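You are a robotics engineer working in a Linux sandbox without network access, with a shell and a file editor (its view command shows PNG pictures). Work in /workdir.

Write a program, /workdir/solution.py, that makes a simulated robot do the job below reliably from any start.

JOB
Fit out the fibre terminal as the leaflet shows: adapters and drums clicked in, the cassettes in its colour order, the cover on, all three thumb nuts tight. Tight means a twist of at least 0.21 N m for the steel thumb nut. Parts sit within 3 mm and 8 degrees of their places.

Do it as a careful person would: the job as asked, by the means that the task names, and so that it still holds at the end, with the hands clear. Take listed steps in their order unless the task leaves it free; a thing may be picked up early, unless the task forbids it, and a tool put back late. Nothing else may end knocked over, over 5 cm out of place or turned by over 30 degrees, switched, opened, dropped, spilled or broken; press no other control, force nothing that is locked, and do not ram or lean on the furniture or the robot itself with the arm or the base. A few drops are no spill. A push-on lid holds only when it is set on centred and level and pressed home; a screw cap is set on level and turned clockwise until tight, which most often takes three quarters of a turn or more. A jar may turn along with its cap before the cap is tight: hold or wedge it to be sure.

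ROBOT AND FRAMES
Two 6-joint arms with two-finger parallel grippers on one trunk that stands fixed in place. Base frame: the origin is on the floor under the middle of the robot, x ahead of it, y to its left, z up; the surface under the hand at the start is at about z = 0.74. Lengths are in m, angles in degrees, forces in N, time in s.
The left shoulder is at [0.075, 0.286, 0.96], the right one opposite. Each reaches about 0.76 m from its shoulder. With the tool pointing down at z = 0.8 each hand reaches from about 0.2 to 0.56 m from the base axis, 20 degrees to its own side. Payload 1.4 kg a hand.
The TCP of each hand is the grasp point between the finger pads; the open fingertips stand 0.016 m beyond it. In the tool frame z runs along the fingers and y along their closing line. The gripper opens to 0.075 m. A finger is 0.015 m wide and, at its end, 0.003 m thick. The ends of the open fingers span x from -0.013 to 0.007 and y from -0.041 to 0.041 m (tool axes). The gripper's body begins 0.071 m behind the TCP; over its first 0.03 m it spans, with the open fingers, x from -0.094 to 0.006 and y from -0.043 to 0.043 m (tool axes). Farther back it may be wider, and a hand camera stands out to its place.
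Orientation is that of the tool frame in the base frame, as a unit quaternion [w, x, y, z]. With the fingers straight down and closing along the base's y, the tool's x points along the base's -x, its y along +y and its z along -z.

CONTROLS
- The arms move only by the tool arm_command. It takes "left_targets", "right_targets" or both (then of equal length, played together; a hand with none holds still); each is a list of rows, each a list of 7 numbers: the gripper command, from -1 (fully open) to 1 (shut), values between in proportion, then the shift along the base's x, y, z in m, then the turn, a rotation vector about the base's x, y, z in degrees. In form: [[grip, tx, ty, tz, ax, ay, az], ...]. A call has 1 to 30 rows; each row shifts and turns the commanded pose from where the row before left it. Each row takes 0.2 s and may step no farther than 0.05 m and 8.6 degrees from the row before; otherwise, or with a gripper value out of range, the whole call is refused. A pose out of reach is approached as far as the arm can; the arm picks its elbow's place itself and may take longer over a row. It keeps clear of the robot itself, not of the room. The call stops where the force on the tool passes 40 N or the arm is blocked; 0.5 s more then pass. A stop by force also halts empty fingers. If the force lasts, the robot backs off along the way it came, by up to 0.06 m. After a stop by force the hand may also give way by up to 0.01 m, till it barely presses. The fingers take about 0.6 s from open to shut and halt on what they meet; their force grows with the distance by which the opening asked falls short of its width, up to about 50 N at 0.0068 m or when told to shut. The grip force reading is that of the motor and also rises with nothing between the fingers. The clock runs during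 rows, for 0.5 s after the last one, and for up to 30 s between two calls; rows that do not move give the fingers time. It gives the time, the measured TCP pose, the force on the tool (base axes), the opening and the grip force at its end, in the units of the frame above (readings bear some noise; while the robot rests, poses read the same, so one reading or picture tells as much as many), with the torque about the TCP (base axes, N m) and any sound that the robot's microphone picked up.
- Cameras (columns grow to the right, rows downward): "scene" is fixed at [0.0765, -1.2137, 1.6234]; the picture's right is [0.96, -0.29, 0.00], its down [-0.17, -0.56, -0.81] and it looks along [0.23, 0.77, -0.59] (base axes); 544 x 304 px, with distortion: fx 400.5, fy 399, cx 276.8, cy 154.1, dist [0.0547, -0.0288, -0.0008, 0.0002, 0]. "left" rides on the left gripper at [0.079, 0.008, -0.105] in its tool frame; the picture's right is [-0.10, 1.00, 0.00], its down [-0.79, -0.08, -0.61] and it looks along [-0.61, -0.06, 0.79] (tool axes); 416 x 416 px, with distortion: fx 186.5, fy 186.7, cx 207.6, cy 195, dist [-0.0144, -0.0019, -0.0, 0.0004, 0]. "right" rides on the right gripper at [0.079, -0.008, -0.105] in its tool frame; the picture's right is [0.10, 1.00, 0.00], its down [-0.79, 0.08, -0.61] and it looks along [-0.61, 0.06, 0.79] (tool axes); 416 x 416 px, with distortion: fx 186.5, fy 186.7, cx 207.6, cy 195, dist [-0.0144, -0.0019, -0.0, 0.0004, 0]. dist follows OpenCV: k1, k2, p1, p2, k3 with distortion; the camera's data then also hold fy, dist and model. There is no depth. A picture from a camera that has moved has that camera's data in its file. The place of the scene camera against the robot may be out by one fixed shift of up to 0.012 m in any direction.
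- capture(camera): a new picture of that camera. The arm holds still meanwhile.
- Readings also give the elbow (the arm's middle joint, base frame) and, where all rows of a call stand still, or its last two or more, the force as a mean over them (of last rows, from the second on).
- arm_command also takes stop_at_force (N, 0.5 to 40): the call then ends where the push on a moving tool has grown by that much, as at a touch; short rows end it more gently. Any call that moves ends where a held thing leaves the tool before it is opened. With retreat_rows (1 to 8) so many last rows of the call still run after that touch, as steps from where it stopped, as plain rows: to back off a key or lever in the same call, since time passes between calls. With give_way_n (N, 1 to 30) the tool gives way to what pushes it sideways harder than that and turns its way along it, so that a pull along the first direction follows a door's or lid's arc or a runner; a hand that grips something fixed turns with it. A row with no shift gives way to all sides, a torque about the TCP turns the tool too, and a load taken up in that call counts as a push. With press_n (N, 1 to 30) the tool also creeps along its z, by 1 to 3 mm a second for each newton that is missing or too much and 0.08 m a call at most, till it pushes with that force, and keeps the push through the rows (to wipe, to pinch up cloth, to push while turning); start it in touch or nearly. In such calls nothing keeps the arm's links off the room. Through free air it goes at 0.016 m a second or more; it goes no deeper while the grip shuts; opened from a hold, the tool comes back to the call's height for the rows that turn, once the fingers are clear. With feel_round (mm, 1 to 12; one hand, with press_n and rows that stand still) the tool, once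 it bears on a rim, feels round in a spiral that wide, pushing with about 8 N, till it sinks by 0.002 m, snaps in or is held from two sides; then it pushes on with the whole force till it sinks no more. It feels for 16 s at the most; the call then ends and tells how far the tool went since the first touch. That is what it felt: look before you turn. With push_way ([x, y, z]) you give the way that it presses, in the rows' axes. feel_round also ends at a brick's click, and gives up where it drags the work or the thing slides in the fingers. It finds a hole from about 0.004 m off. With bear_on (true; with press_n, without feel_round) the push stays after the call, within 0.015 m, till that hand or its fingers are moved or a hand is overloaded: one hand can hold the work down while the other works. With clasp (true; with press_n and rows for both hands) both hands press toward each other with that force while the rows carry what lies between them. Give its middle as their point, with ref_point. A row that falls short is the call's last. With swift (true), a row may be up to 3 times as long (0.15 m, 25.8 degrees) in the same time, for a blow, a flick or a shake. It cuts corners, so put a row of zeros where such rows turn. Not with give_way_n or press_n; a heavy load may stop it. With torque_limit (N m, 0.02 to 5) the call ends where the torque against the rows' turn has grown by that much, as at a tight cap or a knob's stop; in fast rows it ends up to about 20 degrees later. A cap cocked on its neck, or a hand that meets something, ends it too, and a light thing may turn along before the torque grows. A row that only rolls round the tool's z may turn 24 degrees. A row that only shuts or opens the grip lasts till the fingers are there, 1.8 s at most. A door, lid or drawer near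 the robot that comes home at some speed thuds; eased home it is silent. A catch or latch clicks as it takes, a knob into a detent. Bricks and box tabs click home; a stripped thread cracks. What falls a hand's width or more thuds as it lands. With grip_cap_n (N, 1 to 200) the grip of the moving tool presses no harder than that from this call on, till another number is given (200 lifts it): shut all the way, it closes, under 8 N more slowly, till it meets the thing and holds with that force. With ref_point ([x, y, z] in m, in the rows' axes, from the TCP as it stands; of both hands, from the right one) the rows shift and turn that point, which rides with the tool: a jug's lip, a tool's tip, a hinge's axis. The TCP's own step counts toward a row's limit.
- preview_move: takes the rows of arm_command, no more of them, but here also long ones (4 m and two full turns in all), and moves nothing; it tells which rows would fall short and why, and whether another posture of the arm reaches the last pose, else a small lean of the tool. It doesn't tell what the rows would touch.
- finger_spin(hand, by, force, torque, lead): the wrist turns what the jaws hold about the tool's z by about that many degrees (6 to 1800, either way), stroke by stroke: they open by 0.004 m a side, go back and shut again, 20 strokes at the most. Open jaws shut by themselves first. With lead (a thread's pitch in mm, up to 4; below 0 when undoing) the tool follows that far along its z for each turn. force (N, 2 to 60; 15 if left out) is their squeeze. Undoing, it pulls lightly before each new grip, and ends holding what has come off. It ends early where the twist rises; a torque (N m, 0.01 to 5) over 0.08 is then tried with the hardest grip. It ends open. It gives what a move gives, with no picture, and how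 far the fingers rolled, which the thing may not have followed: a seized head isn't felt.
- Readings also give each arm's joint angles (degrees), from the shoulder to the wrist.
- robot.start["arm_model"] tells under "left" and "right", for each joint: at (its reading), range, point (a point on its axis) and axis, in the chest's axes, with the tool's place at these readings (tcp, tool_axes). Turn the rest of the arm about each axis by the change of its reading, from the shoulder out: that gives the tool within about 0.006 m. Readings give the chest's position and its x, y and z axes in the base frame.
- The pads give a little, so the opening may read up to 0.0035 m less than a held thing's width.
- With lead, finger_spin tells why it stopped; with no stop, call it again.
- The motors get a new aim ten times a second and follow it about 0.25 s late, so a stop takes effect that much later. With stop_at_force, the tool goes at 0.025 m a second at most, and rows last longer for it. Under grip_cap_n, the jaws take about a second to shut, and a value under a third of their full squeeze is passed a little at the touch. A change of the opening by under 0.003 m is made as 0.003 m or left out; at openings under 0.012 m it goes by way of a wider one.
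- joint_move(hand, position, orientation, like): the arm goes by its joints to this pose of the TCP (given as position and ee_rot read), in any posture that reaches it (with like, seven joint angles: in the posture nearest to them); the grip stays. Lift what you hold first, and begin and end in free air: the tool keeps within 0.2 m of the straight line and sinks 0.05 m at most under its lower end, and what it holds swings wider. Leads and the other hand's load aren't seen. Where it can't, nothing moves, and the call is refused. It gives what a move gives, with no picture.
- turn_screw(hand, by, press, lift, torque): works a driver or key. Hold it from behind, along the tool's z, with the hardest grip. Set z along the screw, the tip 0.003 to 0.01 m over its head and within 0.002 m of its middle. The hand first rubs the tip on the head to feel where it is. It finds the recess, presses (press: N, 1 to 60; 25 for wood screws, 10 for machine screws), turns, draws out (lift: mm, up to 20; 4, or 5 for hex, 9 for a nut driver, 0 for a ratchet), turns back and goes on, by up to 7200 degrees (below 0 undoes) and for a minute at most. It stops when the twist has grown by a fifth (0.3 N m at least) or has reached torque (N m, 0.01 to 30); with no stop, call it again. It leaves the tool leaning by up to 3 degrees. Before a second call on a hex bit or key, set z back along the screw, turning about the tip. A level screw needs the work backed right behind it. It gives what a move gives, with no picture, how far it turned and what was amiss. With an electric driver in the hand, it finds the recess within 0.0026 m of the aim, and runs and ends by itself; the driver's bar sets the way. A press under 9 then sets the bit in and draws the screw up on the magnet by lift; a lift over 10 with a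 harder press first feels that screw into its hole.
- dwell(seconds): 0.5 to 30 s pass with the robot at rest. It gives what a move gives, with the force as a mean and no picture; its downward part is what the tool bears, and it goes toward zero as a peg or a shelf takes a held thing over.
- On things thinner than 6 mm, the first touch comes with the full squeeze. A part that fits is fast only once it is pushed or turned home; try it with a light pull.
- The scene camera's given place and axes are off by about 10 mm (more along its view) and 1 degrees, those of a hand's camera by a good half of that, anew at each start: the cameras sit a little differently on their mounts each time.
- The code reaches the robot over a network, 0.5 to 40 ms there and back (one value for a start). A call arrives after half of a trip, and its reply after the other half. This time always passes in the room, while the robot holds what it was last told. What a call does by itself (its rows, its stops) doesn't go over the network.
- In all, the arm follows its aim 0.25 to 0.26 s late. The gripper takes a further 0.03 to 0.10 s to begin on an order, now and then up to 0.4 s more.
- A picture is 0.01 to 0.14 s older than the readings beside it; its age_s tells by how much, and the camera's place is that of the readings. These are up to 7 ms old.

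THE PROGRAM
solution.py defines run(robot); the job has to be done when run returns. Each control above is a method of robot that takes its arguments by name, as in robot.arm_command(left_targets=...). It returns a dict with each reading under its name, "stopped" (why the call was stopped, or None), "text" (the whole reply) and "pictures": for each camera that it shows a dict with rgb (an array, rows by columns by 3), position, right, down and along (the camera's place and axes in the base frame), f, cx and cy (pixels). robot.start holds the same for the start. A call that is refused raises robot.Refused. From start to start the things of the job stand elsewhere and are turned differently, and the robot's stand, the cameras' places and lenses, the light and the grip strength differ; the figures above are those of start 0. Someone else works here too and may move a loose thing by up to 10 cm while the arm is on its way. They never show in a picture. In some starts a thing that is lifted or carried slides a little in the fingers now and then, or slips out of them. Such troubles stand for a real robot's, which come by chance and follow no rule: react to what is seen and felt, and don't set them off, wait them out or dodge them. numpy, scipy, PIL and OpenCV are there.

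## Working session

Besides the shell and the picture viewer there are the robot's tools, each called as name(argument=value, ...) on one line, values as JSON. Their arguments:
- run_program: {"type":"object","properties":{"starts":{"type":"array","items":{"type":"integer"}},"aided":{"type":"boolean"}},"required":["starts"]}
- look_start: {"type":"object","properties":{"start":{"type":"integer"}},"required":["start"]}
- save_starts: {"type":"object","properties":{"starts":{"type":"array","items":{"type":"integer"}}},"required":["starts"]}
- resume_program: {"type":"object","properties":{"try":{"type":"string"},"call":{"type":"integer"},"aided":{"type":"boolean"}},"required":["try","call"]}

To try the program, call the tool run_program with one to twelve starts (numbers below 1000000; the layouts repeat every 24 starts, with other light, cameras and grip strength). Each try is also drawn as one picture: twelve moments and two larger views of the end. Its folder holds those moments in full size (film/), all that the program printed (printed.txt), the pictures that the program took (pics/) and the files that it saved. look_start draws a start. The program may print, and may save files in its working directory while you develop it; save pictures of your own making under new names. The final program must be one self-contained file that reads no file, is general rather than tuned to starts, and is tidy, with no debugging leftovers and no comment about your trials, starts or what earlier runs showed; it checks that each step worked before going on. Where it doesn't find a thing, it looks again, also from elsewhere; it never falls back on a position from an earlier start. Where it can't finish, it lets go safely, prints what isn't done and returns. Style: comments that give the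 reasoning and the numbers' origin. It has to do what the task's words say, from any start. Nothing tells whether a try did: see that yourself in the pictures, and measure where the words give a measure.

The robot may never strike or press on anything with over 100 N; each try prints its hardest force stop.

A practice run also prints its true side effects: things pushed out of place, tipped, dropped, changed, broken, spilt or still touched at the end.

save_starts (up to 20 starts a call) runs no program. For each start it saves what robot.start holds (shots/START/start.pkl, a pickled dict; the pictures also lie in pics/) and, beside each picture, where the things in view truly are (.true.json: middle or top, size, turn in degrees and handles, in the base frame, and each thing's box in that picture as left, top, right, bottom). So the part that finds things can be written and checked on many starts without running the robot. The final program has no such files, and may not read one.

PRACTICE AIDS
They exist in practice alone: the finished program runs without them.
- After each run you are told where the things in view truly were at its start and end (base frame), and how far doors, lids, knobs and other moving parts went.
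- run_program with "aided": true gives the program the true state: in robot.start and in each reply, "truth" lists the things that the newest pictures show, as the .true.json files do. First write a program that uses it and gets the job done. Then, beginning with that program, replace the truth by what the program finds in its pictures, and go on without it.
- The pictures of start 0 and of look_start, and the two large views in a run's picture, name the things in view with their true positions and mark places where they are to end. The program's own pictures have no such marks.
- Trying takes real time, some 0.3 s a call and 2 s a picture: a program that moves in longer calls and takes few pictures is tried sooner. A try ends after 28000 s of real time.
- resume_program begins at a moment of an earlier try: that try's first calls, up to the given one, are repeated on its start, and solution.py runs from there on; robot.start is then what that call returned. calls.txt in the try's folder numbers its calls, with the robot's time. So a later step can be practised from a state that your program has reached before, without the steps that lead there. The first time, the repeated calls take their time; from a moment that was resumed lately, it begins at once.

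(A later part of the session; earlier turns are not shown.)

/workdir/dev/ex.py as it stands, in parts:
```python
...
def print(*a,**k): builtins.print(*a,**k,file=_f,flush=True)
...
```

```bash
cd /workdir; cat src/f_bench.py
```

```text
# --------------------------------------------------------------- the bench

CROSSING = 112  # least height of a hand between places: the handle of the fitted cover is 90 high
SURE = 0.57  # true sightings of a part from close by score over 0.6, chance fits under 0.55


def misplaced(A, B):
    """How far the housing's corners lie apart at two poses, or at one and each of many."""
    return np.linalg.norm(apply(A, HOUSING.corners) - apply(B, HOUSING.corners), axis=-1).max(-1)


class Thing:
    """A part, at a pose on the bench or on its seat in the housing, or a fixture.

    The pose of a fallen part is an upright stand-in with the same middle and top.
    """

    def __init__(self, kind, pose):
        self.kind, self.pose, self.seat = kind, pose, None
        self.held = False
        self.former = []  # poses that it was moved away from
        self.lie = None  # of a fallen part: its true pose in the stand-in's axes
        self.base = None  # what it has fallen onto, if not the table: the housing or the loose cover
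        self.proven = False  # whether close pictures from three sides have shown it

    @property
    def ground(self):
        return 0.0 if not self.base else LID if self.base.kind is COVER else FLOOR

    @property
    def fallen(self):
        return self.lie is not None

    @property
    def place(self):
        """Its true pose, whichever way up it lies."""
        return self.pose @ self.lie if self.fallen else self.pose

    def gap(self, kind, poses):
        """Room in plan view between this thing and one of that kind at each pose, up to 80 mm."""
        room = np.minimum(self.kind.beyond(self.pose, poses[:, :3, 3]) - kind.radius, 80)
        near = room < 80
        inside = room[near] + kind.radius - kind.half.min()
        room[near] = np.minimum(kind.beyond(poses[near], apply(self.pose, self.kind.outline)).min(-1), inside)
        return np.minimum(room, 80)


class Bench:
    """What is known of the work place, and how the cameras find it out."""

    def __init__(self, robot):
        self.arms = [Arm(robot, name) for name in SHOULDERS]
        self.housing = Thing(HOUSING, flat(540, 0))  # only where to look first
        self.things = []
        self.mirages = []  # things that a closer look did not find
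        self.tumbled = set()  # kinds of which the missing part may lie any way up
        self.fixtures = [Thing(TRUNK, np.eye(4))]
        self.strip = self.leaflet = self.table = None
        self.parked = set()
        self.surveys = 0

    @property
    def time(self):
        return max(arm.time for arm in self.arms)

    @property
    def loose(self):
        return [thing for thing in self.things if not (thing.seat or thing.held or thing.base)]

    @property
    def missing(self):
        return [kind for kind in KINDS if sum(thing.kind is kind for thing in self.things) < kind.count]

    @property
    def bases(self):
        """What a falling part may come to rest on."""
        return [self.housing] + [thing for thing in self.loose if thing.kind is COVER]

    def set_housing(self, pose):
        for thing in self.things:
            if thing.seat or thing.base is self.housing:
                thing.pose = pose @ (thing.seat.pose if thing.seat else inverse(self.housing.pose) @ thing.pose)
        self.housing.pose = pose

    def assign(self, seat, thing):
        seat.thing, seat.fast, seat.tries = thing, False, 0
        thing.seat, thing.pose = seat, self.housing.pose @ seat.pose

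    def forget(self, thing):
        self.things.remove(thing)
        if thing.seat:
            thing.seat.thing, thing.seat.fast = None, False

    def obstacles(self, *but):
        return [t for t in [self.housing] + self.things + self.fixtures if t not in but and not t.held]

    def screens(self, *but):
        """Things that may hide others from a camera."""
        return [(t.kind.shape, t.place) for t in self.things if t not in but and not t.held and t.kind is not COVER]

    def on_table(self, kind, poses):
        """How far the footprint lies inside the table's edges at each pose."""
        corners = apply(poses, kind.outline if kind.round else kind.corners)[..., :2]
        return np.minimum(corners - self.table[0], self.table[1] - corners).min((-1, -2))

    def clearance(self, arm, poses, opening, obstacles, own=None, lean=0.04):
        """The least room round the hand at each pose, beyond a margin, up to 8 mm.

        The margin is 1.5 mm at the fingertips and grows with the distance from
        them, for a tool that leans two degrees more than it should. If the hand comes
        for a part of its own, nothing else may be between the jaws or hide it from the camera;
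        but to get at one that has fallen onto something, the fingers may even brush that.
        """
        points = hand_points(opening, arm.mount)
        solid = len(points)
        if own and not own.base:
            jaws = np.transpose(mesh((-5, 5), span(opening / 2, 4), [10]))
            points = np.vstack([points, jaws, np.linspace((0, 0, -8), arm.mount[:3, 3], 16)])
        margin = (-1.5 if own and own.base else 1.5) + lean * np.linalg.norm(points - TIP[:3, 3], axis=1)
        world = apply(poses, points)
        room = np.where(points[:, 2] < 0, world[..., 2], np.inf)
        for thing in obstacles:
            hull = thing.kind.hull
            if len(poses) and apart(poses, thing.pose).min() < hull.radius + 200:
                local = apply(inverse(thing.place), world)
                near = ((local > hull.low - 15) & (local < hull.high + 15)).all(-1)
                near[:, solid:] &= thing is not own
                room[near] = np.minimum(room[near], hull.distance(local[near]))
        return np.minimum((room - margin).min(1), 8)

    # ---- moving a camera about

    def look(self, arm):
        return arm.look([(t.kind.hull if t.kind is COVER else t.kind.shape, t.place) for t in self.obstacles()])

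    def travel(self, arm, goal, opening=None):
        """Take one hand to a pose, with the other out of its way."""
        for other in self.arms:
            if other is not arm:
                self.park(other)
        self.parked.discard(arm)
        # At the crossing height the leaflet has leant 40 mm back from its foot.
        fence = apply(self.leaflet.pose, LEAFLET.outline)[:, 0].min() + 20 if self.leaflet else np.inf
        arm.cross(goal, CROSSING, fence, opening)

    def park(self, arm):
        if arm not in self.parked:
            arm.cross(frame([270, 420 * arm.side, 230], pointing(25 * DEG * arm.side, 0)), CROSSING, np.inf)
            self.parked.add(arm)

    def vantages(self, arm, target, distances):
        """Poses that show the target from these distances, 16 degrees from the tool's z,
        in the half of the picture that the fingers leave free; also their tilts and rolls."""
        heading = np.arctan2(*(target - arm.shoulder)[1::-1])
        yaw, tilt, roll, distance = mesh(heading + span(30, 30) * DEG, np.arange(0, 41, 8) * DEG,
                                         span(90, 30) * DEG, distances)
        R = pointing(yaw, tilt, roll)
        sight = arm.mount[:3, 3] + np.outer(distance, [-np.sin(16 * DEG), 0, np.cos(16 * DEG)])
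        poses = frame(target - np.einsum("nij,nj->ni", R, sight), R)
        good = (arm.leeway(poses) > 5) & (poses[:, 2, 3] > CROSSING) & (poses[:, 1, 3] * arm.side > -170)
        good[good] = self.clearance(arm, raised(poses[good], -25), WIDEST, self.obstacles()) > 5
        return poses[good], tilt[good], roll[good]

    def look_at(self, arm, target, distance, turn=0.0):
        """A picture of the target from as steeply above as may be, with a roll near turn (degrees)."""
        poses, tilt, roll = self.vantages(arm, np.asarray(target, float), np.multiply(distance, [1, 1.2, 1.5, 1.9]))
        if not len(poses):
            raise Trouble(f"the {arm.name} camera cannot get a view")
        far = np.linalg.norm(poses[:, :3, 3] - target, axis=1)
        best = poses[np.argmin(tilt / DEG + 0.25 * abs(roll / DEG - turn) + 0.15 * far)]
        self.travel(arm, best, None if arm.thing else WIDEST)
        return self.look(arm)

    def nearest_arm(self, point):
        return min(self.arms, key=lambda arm: abs(arm.shoulder[1] - point[1]) + 80 * (arm in self.parked))

    # ---- the housing, and the arms' errors

    @property
    def covered(self):
        return any(thing.seat and thing.kind is COVER for thing in self.things)

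    def sight_housing(self, shot, reach, others=()):
        """The housing as this picture shows it near where it is expected, or None."""
        # The cover dims the housing's own edges, so under it the coloured parts are fitted too.
        # In milky reflections as few as 0.4 of all edges are then found, and 0.3 by chance.
        dimmed = 0.16 * (self.covered or any(thing.held and thing.kind is COVER for thing in self.things))
        inside = [thing for thing in self.things if dimmed and thing.seat and (thing.seat.fast or thing.kind is COVER)]
        shape = assembly(*(thing.seat for thing in inside))
        others = self.screens(*inside) + list(others)
        best = (None, 0)
        for reach in sorted({reach, 25}):
            pose, share = refind_housing(shot, self.housing.pose, reach, others, shape=shape)
            DEV.fit(shot, 'closed' if self.covered else 'housing', pose, share)  #dbg
            DEV('housing', DEV.six(step_to(self.housing.pose, pose)), share)  #dbg
            # A fit that barely moves the housing needs less evidence than one that does.
            moved_by = misplaced(pose, self.housing.pose)
            level = not self.table or (abs(pose[2, 3]) < 12 and pose[2, 2] > np.cos(3 * DEG))
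            merit = level * (share + dimmed - (0.54 if moved_by < 7 else 0.63))
            best = max(best, (pose, merit), key=lambda result: result[1])
            if merit > 0.14 + dimmed / 2:
                break
        return best[0]

    def seek_housing(self, arm):
        """Look for the housing from one place after another; the picture and its pose in it."""
        for dx, dy, turn in ((0, 0, 0), (0, 0, -60), (-70, 50, 30), (70, -50, -30), (-70, -70, 0), (70, 70, 60)):
            shot = self.look_at(arm, self.housing.pose[:3, 3] + [dx, dy, 0], 360, turn * arm.side)
            pose = self.sight_housing(shot, 25)
            pose = find_housing(shot) if pose is None else pose
            if pose is not None:
                self.set_housing(levelled(pose))
                return shot, pose
        raise Trouble("the housing is not to be seen")

    def calibrate(self):
        """Find each arm's joint offsets from views of the housing in very different postures."""
        sightings = []
        for arm in self.arms:
            shot = Shot(arm.robot.start["pictures"][arm.name], arm)
            arm.balance = arm.balance * shot.white_balance()
            arm.find_fingers([shot])
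        for arm in self.arms:
            shot, pose = self.seek_housing(arm)
            own = [(shot, inverse(shot.pose) @ pose)]
            poses = self.vantages(arm, self.housing.pose[:3, 3], (270, 350))[0]
            angles = backward(arm.shoulder, poses)[0] * [3, 2, 2, 1.5, 1.5, 0.5]  # by their usual ranges
            chosen = [np.linalg.norm(angles - angles.mean(0), axis=1).argmax()]
            while len(chosen) < 7:
                chosen.append(np.linalg.norm(angles[:, None] - angles[chosen], axis=2).min(1).argmax())
            for i in sorted(chosen, key=lambda i: angles[i, 5] * arm.side):
                self.fit_arms(sightings + own)
                self.travel(arm, poses[i])
                shot = self.look(arm)
                pose = self.sight_housing(shot, 25)
                pose = find_housing(shot) if pose is None else pose
                if pose is not None:
                    own.append((shot, inverse(shot.pose) @ pose))
            arm.find_fingers([shot for shot, _ in own])
            sightings += own
        self.fit_arms(sightings)

    def fit_arms(self, sightings):
        """Joint offsets, camera leans and the housing's place that best explain the sightings.

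        A sighting is good to about 1 mm and 0.25 degrees, and one far off counts for little.
        Offsets are expected within 3 degrees, a camera's lean about the fingertips within 0.4.
        """
        def unpack(x):
            for arm, part in zip(self.arms, x[3:].reshape(2, 9)):
                arm.offsets, arm.lean = part[:6], part[6:]
            return flat(*x[:3])

        def misses(x):
            housing = unpack(x)
            steps = [step_to(housing, shot.arm.true_pose(shot.q) @ shot.arm.mount @ seen) for shot, seen in sightings]
            steps = np.array(steps) / np.repeat([1, 0.25 * DEG], 3)
            size = (steps ** 2).mean(1, keepdims=True) / 6 + 1e-9
            steps *= np.sqrt(np.log1p(size) / size)
            return np.r_[steps.ravel(), x[3:] / np.tile(np.repeat([3, 0.4], [6, 3]) * DEG, 2)]

        x = np.concatenate([self.housing.pose[:2, 3], [yaw_of(self.housing.pose)]]
                           + [np.r_[arm.offsets, arm.lean] for arm in self.arms])
        result = least_squares(misses, x, x_scale=np.r_[100, 100, np.ones(19)], method="lm", xtol=1e-4, ftol=1e-4)
        self.set_housing(unpack(result.x))
        DEV('fit_arms', len(sightings), result.x[:2], result.x[2:] / DEG, 'rms', np.sqrt((result.fun[:-18].reshape(-1, 6) ** 2).mean(1)))  #dbg

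    # ---- the table and the loose parts

    def survey(self):
        """Pictures of the whole table. Each further survey takes them from other places."""
        x, y, turn = ((0, 0, 0), (-50, 70, 60), (50, -60, -60), (0, 110, -30))[self.surveys % 4]
        self.surveys += 1
        places = ((500, 130), (340, 130), (340, 400), (500, 400), (660, 400), (660, 130))
        return [self.look_at(arm, [a + x, (b + y) * arm.side, 0], 330, turn)
                for arm in sorted(self.arms, key=lambda arm: arm in self.parked) for a, b in places]

    def map_table(self, shots):
        """Find the table's edges, the dark strip and the leaflet, steep views counting most."""
        xs, ys = np.arange(150, 1000, 3), np.arange(-800, 800, 3)

        def level(z):
            return np.stack(np.broadcast_arrays(xs[:, None], ys, z), -1)

        def share(colour, z):
            grid, votes, weights = level(z), 0, 1e-4
            for shot in shots:
                way = shot.pose[:3, 3] - grid
                weight = shot.shows(grid) * (way[..., 2] / np.linalg.norm(way, axis=-1)) ** 8
                votes = votes + weight * shot.sample(shot.pixels(grid), shot.colours[colour].astype(np.float32))
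                weights = weights + weight
            return votes / weights

        bare = share("table", 0)
        front = xs[np.argmax(bare[:, abs(ys) < 450].mean(1) > 0.5)]
        sides = ys[bare[(xs > front) & (xs < front + 450)].mean(0) > 0.5]
        self.table = [[front, sides.min()], [front + 640, sides.max()]]
        # The strip lies along the front edge, and the leaflet stands at the back. Unlike
        # the black parts, the strip is narrow; and nowhere along it does the table show.
        depth = (xs[:, None] - front) * (ys > sides.min() + 20) * (ys < sides.max() - 20)
        depth = depth * (HOUSING.beyond(self.housing.pose, level(0)) > 15)
        flanks = np.roll(bare, 6, 0) * np.roll(bare, -6, 0)
        narrow = share("black", STRIP.height) * (0.3 + flanks) + 0.5 * share("green", 17) - 1.5 * bare
        narrow = np.where((depth > 30) & (depth < 130), narrow, -1)
        self.strip = Thing(STRIP, best_oblong(narrow, xs, ys, STRIP.half - [0, 2], (6, 12), 90 + span(4, 1)))
        taken = (1 - 2 * bare) * (depth > 390) * (depth < 640)
        self.leaflet = Thing(LEAFLET, best_oblong(taken, xs, ys, LEAFLET.half - [5, 0], (0, 20), -90 + span(12, 1.5)))
        self.fixtures[1:] = [self.strip, self.leaflet]
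        DEV('table', np.ravel(self.table), 'strip', DEV.xyw(self.strip.pose), 'leaflet', DEV.xyw(self.leaflet.pose))  #dbg

    def rests(self, kind, pose):
        """How a part at about this pose may be lying: as it is or, if it is an adapter,
        flat on the table, flat across the strip, or leaning on the strip's end."""
        along, across, _ = (inverse(self.strip.pose) @ pose)[:3, 3]
        past_end = abs(along) - STRIP.half[0]
        if kind not in (SINGLE, TWIN) or abs(across) > 20 or past_end > 25:
            return [pose]
        square = yaw_of(pose) + wrapped(yaw_of(self.strip.pose) - yaw_of(pose), np.pi)
        rests = [flat(*pose[:2, 3], yaw, STRIP.height) for yaw in (yaw_of(pose), square) if past_end < 10]
        if past_end > -15:
            outward = np.sign(along * np.cos(square - yaw_of(self.strip.pose)))
            rests += [flat(*pose[:2, 3], square, 6) @ frame(R=rot(1, outward * tilt * DEG)) for tilt in (16, 25)]
        return rests + [levelled(pose)] * bool(past_end > 0)

    def sight(self, shot, kind, pose, reach, others, akin=True):
        """A loose part's pose in a picture, within reach of a guess, and how sure that is (up to 1).

        It is sought by its colours and, as glare may bleach them, then by its edges.
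        """
        poses = around(pose, span(reach, max(2, reach / 10)), [0] if kind.round else span(reach / 2, 3))
        found = self.sight_at(shot, kind, best_painted(shot, kind, poses, others, akin)[0], others, akin)
        if found[1] < SURE and reach > 5:
            pose = poses[shot.scan(kind.shape, poses, others).argmax()]
            found = max(found, self.sight_at(shot, kind, pose, others, akin), key=lambda result: result[1])
        return found

    def sight_at(self, shot, kind, pose, others, akin):
        results = []
        for rest in self.rests(kind, pose):
            level = rest[2, 2] > np.cos(8 * DEG)
            rest = slid_along_view(shot, pose, step_to(pose, rest))
            poses = around(rest, span(4, max(1, kind.radius / 80)), [0] if kind.round else span(min(8, 400 / kind.radius), 1.5))
            found, share = shot.search(kind.shape, poses, STANDING if level else LEANING, others)
            match = paint_match(shot, kind, found[None], others, akin)[0][0]
            DEV.fit(shot, kind.name, found, share, f'm{match:.2f}')  #dbg
            # The fit may have drifted along the view, and a round part's turn means nothing.
            found = slid_along_view(shot, found, np.r_[found[:3, :3].T @ UP * (rest - found)[2, 3], 0, 0, 0])
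            found = frame(found[:3, 3], rest[:3, :3]) if kind.round else levelled(found, rest[2, 3]) if level else found
            # Edges and colours should agree, but very good edges will do alone. The cover's are faint.
            share += 0.15 * (kind is COVER)
            results.append((found, np.clip(match + 0.1, share - 0.3, share) + 0.05 * level))
        return max(results, key=lambda result: result[1])

    def take_stock(self, shots, least=0.0):
        """Add the parts that these pictures show, with at least this merit, and that are not yet known.

        A true part shows in most of the pictures that have its place in view, though up to
        30 mm elsewhere; steep views count most.
        """
        def weight(shot, pose):
            return (1 + (apart(shot.pose, pose) / shot.pose[2, 3]) ** 2) ** -2

        def namesakes(pose):
            near = [min(spots[shot], key=lambda s: apart(s[1], pose), default=None) for shot in shots]
            return [(shot, s) for shot, s in zip(shots, near) if s and apart(s[1], pose) < 30]

        def support(pose):
            votes = {shot: match for shot, (match, _) in namesakes(pose)}
            views = [shot for shot in shots if shot in votes or paint_match(shot, kind, pose[None], screens)[1][0] > 1]
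            return np.average([votes.get(shot, 0) for shot in views] + [0], weights=[weight(s, pose) for s in views] + [0.1])

        def claim(pose):
            for shot, taken in namesakes(pose):
                spots[shot] = [s for s in spots[shot] if s is not taken]

        def trust(pose):
            return 0.6 ** sum(t.kind is kind and apart(t.pose, pose) < 20 for t in self.mirages)

        # Upside down, a small part has much the same colours, so it is left to a closer search.
        for kind in (kind for kind in self.missing if kind not in self.tumbled):
            known = [thing for thing in self.things if thing.kind is kind]
            screens = self.screens(*known) + [(HOUSING.shape, self.housing.pose)]
            spots = {shot: spot(shot, kind, 0, screens) for shot in shots}
            for thing in known:
                claim(thing.pose)
            found = []
            while len(found) < kind.count - len(known) + 2:
                rated = [(support(pose) * match ** 0.5 * trust(pose), weight(shot, pose), shot, pose)
                         for shot in shots for match, pose in spots[shot] if self.is_vacant(kind, pose)]
                score, _, shot, pose = max(rated, key=lambda r: r[0] * r[1] ** 0.3, default=(0, 0, 0, 0))
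                if score < 0.25:
                    break
                claim(pose)
                pose, sureness = self.sight(shot, kind, pose, 4, screens, akin=False)
                DEV.stock(kind, score, pose, sureness)  #dbg
                found += [(score * sureness, pose)] if sureness > max(0.42, least / score) else []
            for _, pose in sorted(found, key=lambda f: -f[0]):
                if kind in self.missing and self.is_vacant(kind, pose):
                    self.things.append(Thing(kind, pose))

    def is_vacant(self, kind, pose):
        """Whether a part could lie here: on the table, and not in something else."""
        others = [t for t in self.obstacles() if t is not self.strip or kind not in (SINGLE, TWIN)]
        return self.on_table(kind, pose) > -15 - kind.radius / 4 and all(
            t.gap(kind, pose[None])[0] > -7 - kind.radius / 8 and t.kind.beyond(t.pose, pose[:3, 3]) > 6 for t in others)

    # ---- fallen parts

    def clues(self, shots, kind, but=None):
        """The first picture that shows the housing places it, and the others are brought into agreement."""
        sightings = [(shot, self.sight_housing(shot, 15)) for shot in shots if shot.shows(self.housing.pose[None, :3, 3])[0]]
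        for i, (shot, pose) in enumerate(sighting for sighting in sightings if sighting[1] is not None):
            self.set_housing(self.housing.pose if i else levelled(pose))
            shot.pose, shot.tool = self.housing.pose @ inverse(pose) @ [shot.pose, shot.tool]
        return [Clues(shot, kind, self.obstacles(but)) for shot in shots]

    def suspects(self, clues, place, reach, count):
        """Points within reach of a place where a fallen part may be, the likeliest first."""
        kind = clues[0].kind
        points = np.transpose(mesh(span(reach, 4), span(reach, 4), (8, 16, 26, 38, 52, 68, 84))) + place
        # From afar, the grey floor beyond the table's edges looks like steel.
        points = points[np.minimum(points[:, :2] - self.table[0], self.table[1] - points[:, :2]).min(1) > (reach - 140) / 14]
        low, high = np.transpose(resting_heights(self.bases, points))
        points = points[(points[:, 2] > low) & (points[:, 2] < high + 15)]
        points = points[LEAFLET.beyond(self.leaflet.pose, points) > -20]
        votes, views = np.sum([clue.votes(points) for clue in clues], 0)
        scores, found = votes / (views + 1) - points[:, 2] / 1500, []
        for mirage in (thing for thing in self.mirages if thing.kind is kind and thing.fallen):
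            scores[apart(frame(points), mirage.pose) < 15] *= 0.6
        while len(found) < count and scores.max(initial=0) > 0.1:
            found.append(points[scores.argmax()])
            DEV('suspect', found[-1], scores.max())  #dbg
            scores[np.linalg.norm((points - found[-1]) * [1, 1, 0.4], axis=1) < 8 + kind.radius] = 0
        return found

    def hunt(self, kind, place, shots):
        """The pose of a fallen part in pictures of a place from three sides, or None.

        Steel hardly stands out from the housing, but round parts are quick to try at many places.
        True finds are more than 0.5 sure in the two better pictures, chance fits less.
        """
        clues = self.clues(shots, kind)
        points = self.suspects(clues, place, 140, 14 if kind.round else 3)
        if not points:
            return None
        pose = best_lie(clues, points, all_attitudes(kind), max(6, 0.4 * kind.radius), self.bases)
        DEV('lie', kind.name, DEV.xyw(pose), [round(float(clue.sureness(pose)), 2) for clue in clues])  #dbg
        return pose if np.mean(sorted(clue.sureness(pose) for clue in clues)[1:]) > 0.5 else None

    def sight_fallen(self, shot, thing, reach):
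        """Like sight, for the stand-in of a fallen part."""
        clue, = self.clues([shot], thing.kind, thing)
        lie, offsets = thing.place, span(reach - 4, 10)
        middle = apply(lie, thing.kind.middle)
        pose = best_lie([clue], middle + patch(offsets, offsets, 0), [lie[:3, :3]], 6, self.bases)
        return moved(thing.pose, apply(pose, thing.kind.middle) - middle), clue.sureness(pose) + 0.12
```

```bash
cd /workdir/dev; export OMP_NUM_THREADS=1; N=3 ./sq 032_start387 032_start393 032_start388 | cut -c1-260; python rv.py 032_start387 94 96 43 45 k=1 n=2
```

```text
== 032_start387
[264s c171 p43] TROUBLE the green adapter is not where it was
[284s c179 p45] TROUBLE the green adapter is not where it was
[311s c188 p47] TROUBLE the green adapter is not where it was
[550s c321 p75] cannot -50.97 4.69
[550s c321 p75] TROUBLE the adapter 5 cannot be fitted as it is held
[696s c434 p94] TROUBLE the splitter is not where it was
[719s c442 p96] TROUBLE the splitter is not where it was
[742s c450 p98] TROUBLE the splitter is not where it was
[1378s c802 p178] TROUBLE the green cassette is not where it was
   x5 TROUBLE the green adapter is not where it was
   x11 TROUBLE the splitter is not where it was
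[2980s c1747 p336] cpu 526.47 wall 6472.35
== 032_start393
[1318s c891 p166] TROUBLE the drum is not where it was
[1535s c1086 p201] TROUBLE the grommet is not where it was
[1581s c1098 p205] TROUBLE the grommet is not where it was
[1626s c1110 p209] TROUBLE the grommet is not where it was
[1895s c1270 p240] TROUBLE the housing is not where it was
[1962s c1320 p249] TROUBLE the housing is not where it was
   x4 TROUBLE the grommet is not where it was
[2705s c1650 p299] cpu 426.97 wall 6471.28
== 032_start388
[357s c264 p57] TROUBLE the green adapter was not gripped properly
[369s c273 p60] TROUBLE the green adapter is out of reach
[619s c455 p93] TROUBLE the blue cassette is not where it was
[686s c512 p105] cannot 97.22 -2.94
[686s c512 p105] TROUBLE the orange cassette cannot be fitted as it is held
[1418s c1031 p191] TROUBLE the housing is not where it was
[2479s c1607 p281] cpu 359.08 wall 6077.15
```

View /workdir/v/a.png

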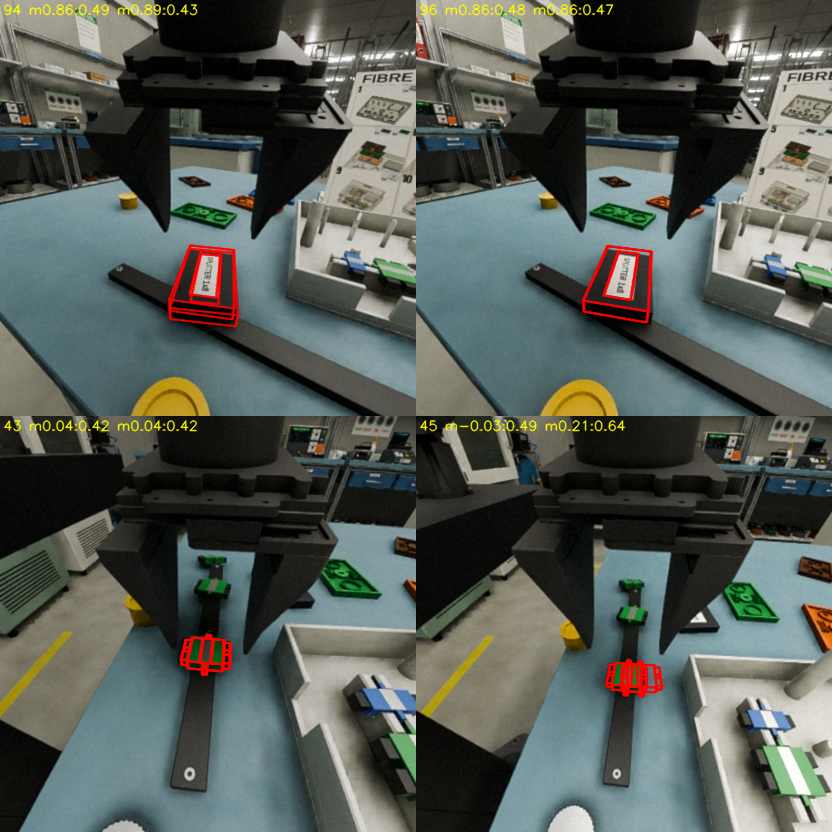

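```bash
cd /workdir/dev; export OMP_NUM_THREADS=1; cat > /tmp/z.py <<'E'
from PIL import Image
import glob
fs=sorted(glob.glob('/workdir/runs/032_start387/pics/*.png'))
print(len(fs), fs[:5])
E
python /tmp/z.py; cat rv.py | head -40; ./lg 032_start387 230 420 'refind|TROUBLE|PLAN|stock|took' | cut -c1-200 | head -60
```

```text
340 ['/workdir/runs/032_start387/pics/000_left.png', '/workdir/runs/032_start387/pics/000_right.png', '/workdir/runs/032_start387/pics/000_scene.png', '/workdir/runs/032_start387/pics/005_left.png', '/workdir/runs/032_start387/pics/009_left.png']
"""run viewer: python rv.py 010_start8 18 19 ... [k=3] [crop=420] [raw=1]"""
from lib import *; from u import *; from ba2 import overlay
import sys,glob
KINDS={k.name:k for k in [HOUSING,STRIP,Kind('closed',1,assembly(*sum(leaflet_steps()[:-1],[])))]+KINDS}
class FA:
    def __init__(s,m): s.name=m['arm']; s.shoulder=SHOULDERS[s.name]; s.q=m['q']; s.opening=m['opening']; s.mount=m['mount']; s.offsets=m['offsets']; s.balance=m.get('balance',np.ones(3))
    def true_pose(s,q): return forward(s.shoulder,q+s.offsets)[0]
_c={}
def meta(run):
    if run not in _c: _c[run]=(pickle.load(open(f'/workdir/runs/{run}/meta.pkl','rb')),sorted((f for f in glob.glob(f'/workdir/runs/{run}/pics/*t.png') if not os.path.basename(f).startswith('000_')),key=lambda f:int(os.path.basename(f).split('_')[0])))
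    return _c[run]
@functools.cache
def balance(run,name):
    import json; d='/workdir/runs/'+run; j=json.load(open(f'{d}/pics/000_{name}.json')); m=next(m for m in meta(run)[0] if m['arm']==name); s=Shot(dict(j,rgb=cv2.imread(f'{d}/pics/000_{name}.png')[...,::-1]),FA(m))
    s.pose=frame(np.multiply(j['position'],1e3)-TABLE,np.transpose([j[k] for k in('right','down','along')])); s.tool=s.pose@inverse(s.arm.mount); return s.white_balance()
def shot(run,i):
    M,F=meta(run); m=M[i]; pass
    s=Shot(dict(rgb=cv2.imread(F[i])[...,::-1],f=m['focal'][0],fy=m['focal'][1],cx=m['centre'][0],cy=m['centre'][1],dist=m['lens']),FA(m))
    if 'balance' not in m: s.arm.balance=balance(run,m['arm'])
    s.arm.table_colour=m.get("table",np.log(TABLE_COLOUR)); s.fits=[(n,s.pose@T,sh,tag) for n,T,sh,tag in m['fits']]; s.run,s.i=run,i; return s
def view(s,k=3,crop=420,raw=0,only=None):
    fits=[f for f in s.fits if f[0] in KINDS and (only is None or only in f[0])]; fits.sort(key=lambda f:f[0] in('housing','closed'))
    im=overlay(s,[(KINDS[n].shape,T) for n,T,*_ in fits],k,crop if crop<416*k else None,rad=0 if raw else .7)
    cv2.putText(im,f'{s.i} '+' '.join(f'{f[3]}:{f[2]:.2f}' for f in fits[:3]),(3,14),0,.45,(255,255,0),1,cv2.LINE_AA); return im
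if __name__=='__main__':
    o=dict(a.split('=') for a in sys.argv if '=' in a); o={k:int(v) for k,v in o.items()}; n=o.pop('n',4); ims=[]
    for a in sys.argv[1:]:
        if '_' in a: run=a
        elif '=' not in a: ims.append(view(shot(run,int(a)),**o))
    save('a',grid(ims,n))
[245s c163 p41] PLAN fit adapter 3 right 8 0.28 0.45
[257s c167 p42] refind green adapter [-7.8 2 0 0 0 -0.4] 0.61
[264s c171 p43] refind green adapter [-2 -0.7 0 0 0 0.6] 0.19
[264s c171 p43] TROUBLE the green adapter is not where it was
[274s c175 p44] PLAN fit adapter 5 right 8 0.6 0.6
[284s c179 p45] refind green adapter [-7.5 1.9 0 0 0 -0.1] 0.39
[284s c179 p45] TROUBLE the green adapter is not where it was
[300s c184 p46] PLAN fit adapter 3 right 8 0.75 0.89
[311s c188 p47] refind green adapter [-9.7 -17.4 0 0 0 0] 0.44
[311s c188 p47] TROUBLE the green adapter is not where it was
[338s c198 p50] PLAN fit adapter 3 right 16 1.15 1.89
[367s c202 p51] refind green adapter [-8.4 1.7 0 0 0 1.8] 0.57
[375s c206 p52] refind green adapter [-2.3 0.3 0 0 0 -0.3] 0.21
[375s c206 p52] TROUBLE the green adapter is not where it was
[397s c216 p55] PLAN fit adapter 3 left 16 1.54 1.23
[420s c219 p56] refind green adapter [-3.2 -1.4 0 0 0 -1.6] 0.94
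```

```bash
cd /workdir; sed -n 1,215p src/d_vision.py
```

```text
# ---------------------------------------------------------------- pictures

# Spreads (mm, radians) of what is known about a pose before a picture is fitted.
UNKNOWN = np.array([50, 50, 50, 0.3, 0.3, 0.3])
STANDING = np.array([50, 50, 1.0, 0.004, 0.004, 1.0])
LEANING = np.array([50, 50, 1.0, 0.15, 0.15, 1.0])
TABLE_COLOUR = np.array([160.0, 183, 190])  # in white light
# What will do to know a part again from close by, where the hand shades it and steel mirrors the hand.
AKIN = dict(orange="warm", brown="warm", yellow="warm", steel="grey")


class Shot:
    """One picture of a hand camera, with the state of its arm and the known things that hide the table."""

    def __init__(self, picture, arm, clutter=()):
        self.clutter = clutter
        self.rgb = np.ascontiguousarray(picture["rgb"])
        self.size = np.array(self.rgb.shape[1::-1])
        self.focal = np.array([picture["f"], picture["fy"]])
        self.centre = np.array([picture["cx"], picture["cy"]])
        self.lens = np.array(picture["dist"], float)
        self.arm, self.q, self.opening = arm, arm.q.copy(), arm.opening
        self.refresh()

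    def refresh(self):
        """Work out the camera's place anew, from what is now known about the arm."""
        self.tool = self.arm.true_pose(self.q)
        self.pose = self.tool @ self.arm.mount
        self._fingers = self._grain = self._image = self._colours = None

    @property
    def reddened(self):
        """Whether the camera's cast makes the red run over even on the table."""
        return self.arm.balance[0] < 0.65

    @property
    def image(self):
        if self._image is None:
            # A channel that has run over may be as bright as the others.
            image = (self.rgb * self.arm.balance).astype(np.float32)
            full = np.repeat(image.max(2, keepdims=True), 3, 2)
            if self.reddened:  # red then follows from the other two, as it does for the table and for yellow
                step = cv2.GaussianBlur(image[..., 1] - image[..., 2], (0, 0), 1)
                full[..., 0] = np.maximum(image[..., 0], image[..., 1] + np.minimum(0.6 * step, 3.3 * step))
            self._image = cv2.GaussianBlur(np.where(self.rgb > 250, full, image), (0, 0), 0.6)
        return self._image

    def ground(self):
        """Logarithms of the colours on the near part of the table, where no known thing hides it."""
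        points = patch(np.arange(300, 760, 8), span(560, 8), 0)
        points = points[np.linalg.norm(points - self.pose[:3, 3], axis=1) < 2 * self.pose[2, 3]]
        u, v = self.pixels(points[self.shows(points, self.clutter)]).astype(int).T
        return np.log(self.image[v, u] + 10)

    def white_balance(self):
        """Gains that undo the camera's colour cast. The table is the bluest of the large surfaces."""
        light = self.ground()
        light = light[light[:, 1] > np.median(light[:, 1]) - 0.4]
        order = np.argsort(light[:, 2] - light[:, 0])
        table = np.median(light[order[int(0.65 * len(order)):int(0.9 * len(order))]], 0)
        # Where the table's red runs over, its shaded parts tell how much that is.
        r, g, b = (np.log(np.exp(light) - 9) - np.log(np.exp(table) - 9)).T
        shaded = (abs(b - g) < 0.04) & (r < -0.03)
        if np.exp(table[0]) > 258 and shaded.any():
            table[0] += np.median((r - g)[shaded])
        gains = (TABLE_COLOUR - 10) / (np.exp(table) - 10)
        return gains / gains.prod() ** (1 / 3)

    @property
    def fingers(self):
        """Mask of the pixels that the hand itself takes up."""
        if self._fingers is None:
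            mask = np.zeros(self.rgb.shape[:2], np.uint8)
            for piece in hand_pieces(self.opening):
                corners = np.clip(self.pixels(apply(self.tool, piece)), -2000, 2000)
                cv2.fillConvexPoly(mask, cv2.convexHull((corners * 8).astype(np.int32)), 1, shift=3)
            self._fingers = cv2.dilate(mask, np.ones((3, 3))) > 0
        return self._fingers

    @property
    def grain(self):
        """Edge normals as complex numbers of twice their angle, of size near 1 at a clear edge."""
        if self._grain is None:
            gx, gy = (cv2.Sobel(self.image, -1, *d, scale=1 / 8) for d in ((1, 0), (0, 1)))
            xx, yy, xy = (cv2.GaussianBlur(g.mean(2), (0, 0), 0.5) for g in (gx * gx, gy * gy, gx * gy))
            faint = 4.0  # grey levels a pixel; the grain of a bare surface stays below it
            self._grain = (xx - yy + 2j * xy) / (xx + yy + faint ** 2) * ~self.fingers
        return self._grain

    @property
    def colours(self):
        """Masks of the colours, judged against the blue of the table to undo cast and exposure.

        The limits part the clusters that the parts' pixels form, from full glare to shade.
        """
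        if self._colours is None:
            light, ground = np.log(self.image + 10), self.ground()
            r, g, b = ground.T
            table = ground[(b - r > 0.06) & (b - r < 0.35) & (abs(2 * g - r - b - 0.09) < 0.1) & (g > 4.4)]
            if len(table) > 150:
                self.arm.table_colour = np.median(table[table[:, 1] >= np.percentile(table[:, 1], 40)], 0)
            r, g, b = np.moveaxis(light - self.arm.table_colour, -1, 0)
            cool, lime, bright = b - r, g - (r + b) / 2, (r + g + b) / 3
            warm = cool < -0.32
            green = ~warm & (lime > 0.09 + 0.3 * np.maximum(cool, 0))
            blue = ~green & (cool > 0.03) & ((lime < 0.12 * cool - 0.045) | (cool > 0.5))
            R, G, B = np.moveaxis(np.exp(light - self.arm.table_colour) * TABLE_COLOUR, -1, 0)
            yellow = warm & (G - B > 0.62 * (R - B)) & (bright > 0.1 + 0.6 * cool)
            red, dull = (cool < -0.38) & ~yellow, bright < 0.45 * cool - 0.03
            plain = ~green & ~blue & (cool > -0.38)
            either = self.reddened & warm & (self.rgb[..., 0] > 250)  # without their red, these look like yellow
            self._colours = dict(
                green=green | either, blue=blue, yellow=yellow, orange=red & ~dull | either, brown=red & dull,
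                black=plain & (bright < np.where(cool < -0.06, -0.28, -0.6)),
                pale=plain & ~yellow & (cool < -0.09) & (bright > -0.28),
                table=plain & (cool > -0.08) & (bright > -0.45))
            self._colours.update(steel=self._colours["pale"], warm=warm, plain=plain, grey=plain & (cool < -0.07),
                                 light=plain & (cool < -0.07) & (bright > -0.6))
        return self._colours

    def pixels(self, points):
        local = (points - self.pose[:3, 3]) @ self.pose[:3, :3]
        depth = np.maximum(local[..., 2], 1.0)
        x, y = local[..., 0] / depth, local[..., 1] / depth
        r = np.minimum(x * x + y * y, 4)
        k1, k2, p1, p2 = self.lens[:4]
        gain = 1 + k1 * r + k2 * r * r
        u = x * gain + 2 * p1 * x * y + p2 * (r + 2 * x * x)
        v = y * gain + 2 * p2 * x * y + p1 * (r + 2 * y * y)
        return np.stack([u, v], -1) * self.focal + self.centre

    def plan_view(self, xs, ys, z):
        """The picture laid on a level grid, and where the grid is in free view."""
        points = np.stack(np.broadcast_arrays(xs[:, None], ys, z), -1)
        return self.sample(self.pixels(points)), self.shows(points)

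    def sample(self, uv, image=None):
        return cv2.remap(self.image if image is None else image, uv.astype(np.float32), None,
                         cv2.INTER_CUBIC, borderMode=cv2.BORDER_REPLICATE)

    def shows(self, points, others=()):
        """Which points are in the picture and hidden neither by the hand nor by other things."""
        uv = self.pixels(points)
        seen = (uv > 2).all(-1) & (uv < self.size - 3).all(-1)
        u, v = np.rint(uv[seen]).astype(int).T
        seen[seen] = ~self.fingers[v, u]
        for shape, pose in others:
            back = inverse(pose)
            seen[seen] = ~shape.hides(apply(back, self.pose[:3, 3]), apply(back, points[seen]), 0.3)
        return seen

    def visible(self, shape, pose, others=()):
        edges = shape.edges(apply(inverse(pose), self.pose[:3, 3]))
        seen = self.shows(apply(pose, edges[0]), others)
        return [part[seen] for part in edges]

    def normals(self, pose, points, ways):
        """Pixels of edge points, the edges' normals there, and pixels per mm along them."""
        uv = self.pixels(apply(pose, points))
        along = self.pixels(apply(pose, points + ways)) - uv
        scale = np.linalg.norm(along, axis=-1) + 1e-9
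        return uv, along[..., ::-1] * [-1, 1] / scale[..., None], scale

    def measure(self, pose, points, ways, runs, radius):
        """For each edge point: how far the picture's edge lies off it (pixels), the weight
        of that finding, and how the point moves across its edge with a step of the pose."""
        uv, normal, scale = self.normals(pose, points, ways)
        offsets = span(radius + 0.5, 0.5)
        profile = self.sample(uv[:, None] + normal[:, None] * offsets[:, None])
        slope, offsets = profile[:, 2:] - profile[:, :-2], offsets[1:-1]
        # Averaging with the neighbours on the same edge brings out faint edges.
        joined = (runs[1:] == runs[:-1]).astype(np.float32)
        total = slope.copy()
        total[1:] += slope[:-1] * joined[:, None, None]
        total[:-1] += slope[1:] * joined[:, None, None]
        g = np.sqrt((total ** 2).mean(2)) / (1 + np.r_[0, joined] + np.r_[joined, 0])[:, None]
        peak = (g[:, 1:-1] >= g[:, :-2]) & (g[:, 1:-1] > np.maximum(g[:, 2:], 2))
        appeal = peak * np.sqrt(g[:, 1:-1]) * np.exp(-0.5 * (offsets[1:-1] / (0.6 * radius)) ** 2)
        best, row, found = appeal.argmax(1) + 1, np.arange(len(g)), peak.any(1)
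        a, b, c = g[row, best - 1], g[row, best], g[row, best + 1]
        off = found * (offsets[best] + 0.25 * (a - c) / np.minimum(a - 2 * b + c, -1e-6))
        weight = found * np.minimum(b / 20, 1) * np.minimum(scale, 1)
        relative = inverse(self.pose) @ pose
        local = apply(relative, points)
        pull = normal * self.focal / local[:, 2:]
        pull = np.c_[pull, -(pull * local[:, :2]).sum(1) / local[:, 2]] @ relative[:3, :3]
        return off, weight, np.c_[pull, np.cross(points, pull)]

    def fit(self, shape, pose, spread, radii=(3, 2, 2, 1.5), others=()):
        """The pose near the given one that lays the shape's edges on the picture's, and the
        share of its edge points that then lie within 0.8 pixel of one.

        The spread is six numbers in the shape's axes, or six steps that are each as likely.
        """
        anchor, spread = pose, np.diag(spread) if np.ndim(spread) == 1 else np.array(spread)
        prior = np.linalg.inv(spread.T @ spread)
        for i, radius in enumerate(radii):
            if i % 3 == 0:
                edges = self.visible(shape, pose, others)
            if len(edges[0]) < 12:
                return pose, 0.0
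            off, weight, J = self.measure(pose, *edges, radius)
            step, back = np.zeros(6), prior @ step_to(pose, anchor)
            for width in (0.6, 0.25, 0.2, 0.2):
                w = weight / (1 + ((off - J @ step) / (radius * width)) ** 2) ** 1.5
                step = np.linalg.solve(J.T @ (J * w[:, None]) + prior, J.T @ (w * off) + back)
            pose = nudged(pose, step)
        return pose, float(np.mean((abs(off - J @ step) < 0.8) & (weight > 0)))

    def scan(self, shape, poses, others=(), most=160):
        """How well the shape's edges agree with the picture at each of many similar poses."""
        points, ways, _ = self.visible(shape, poses[len(poses) // 2], others)
        if len(points) < 12:
```

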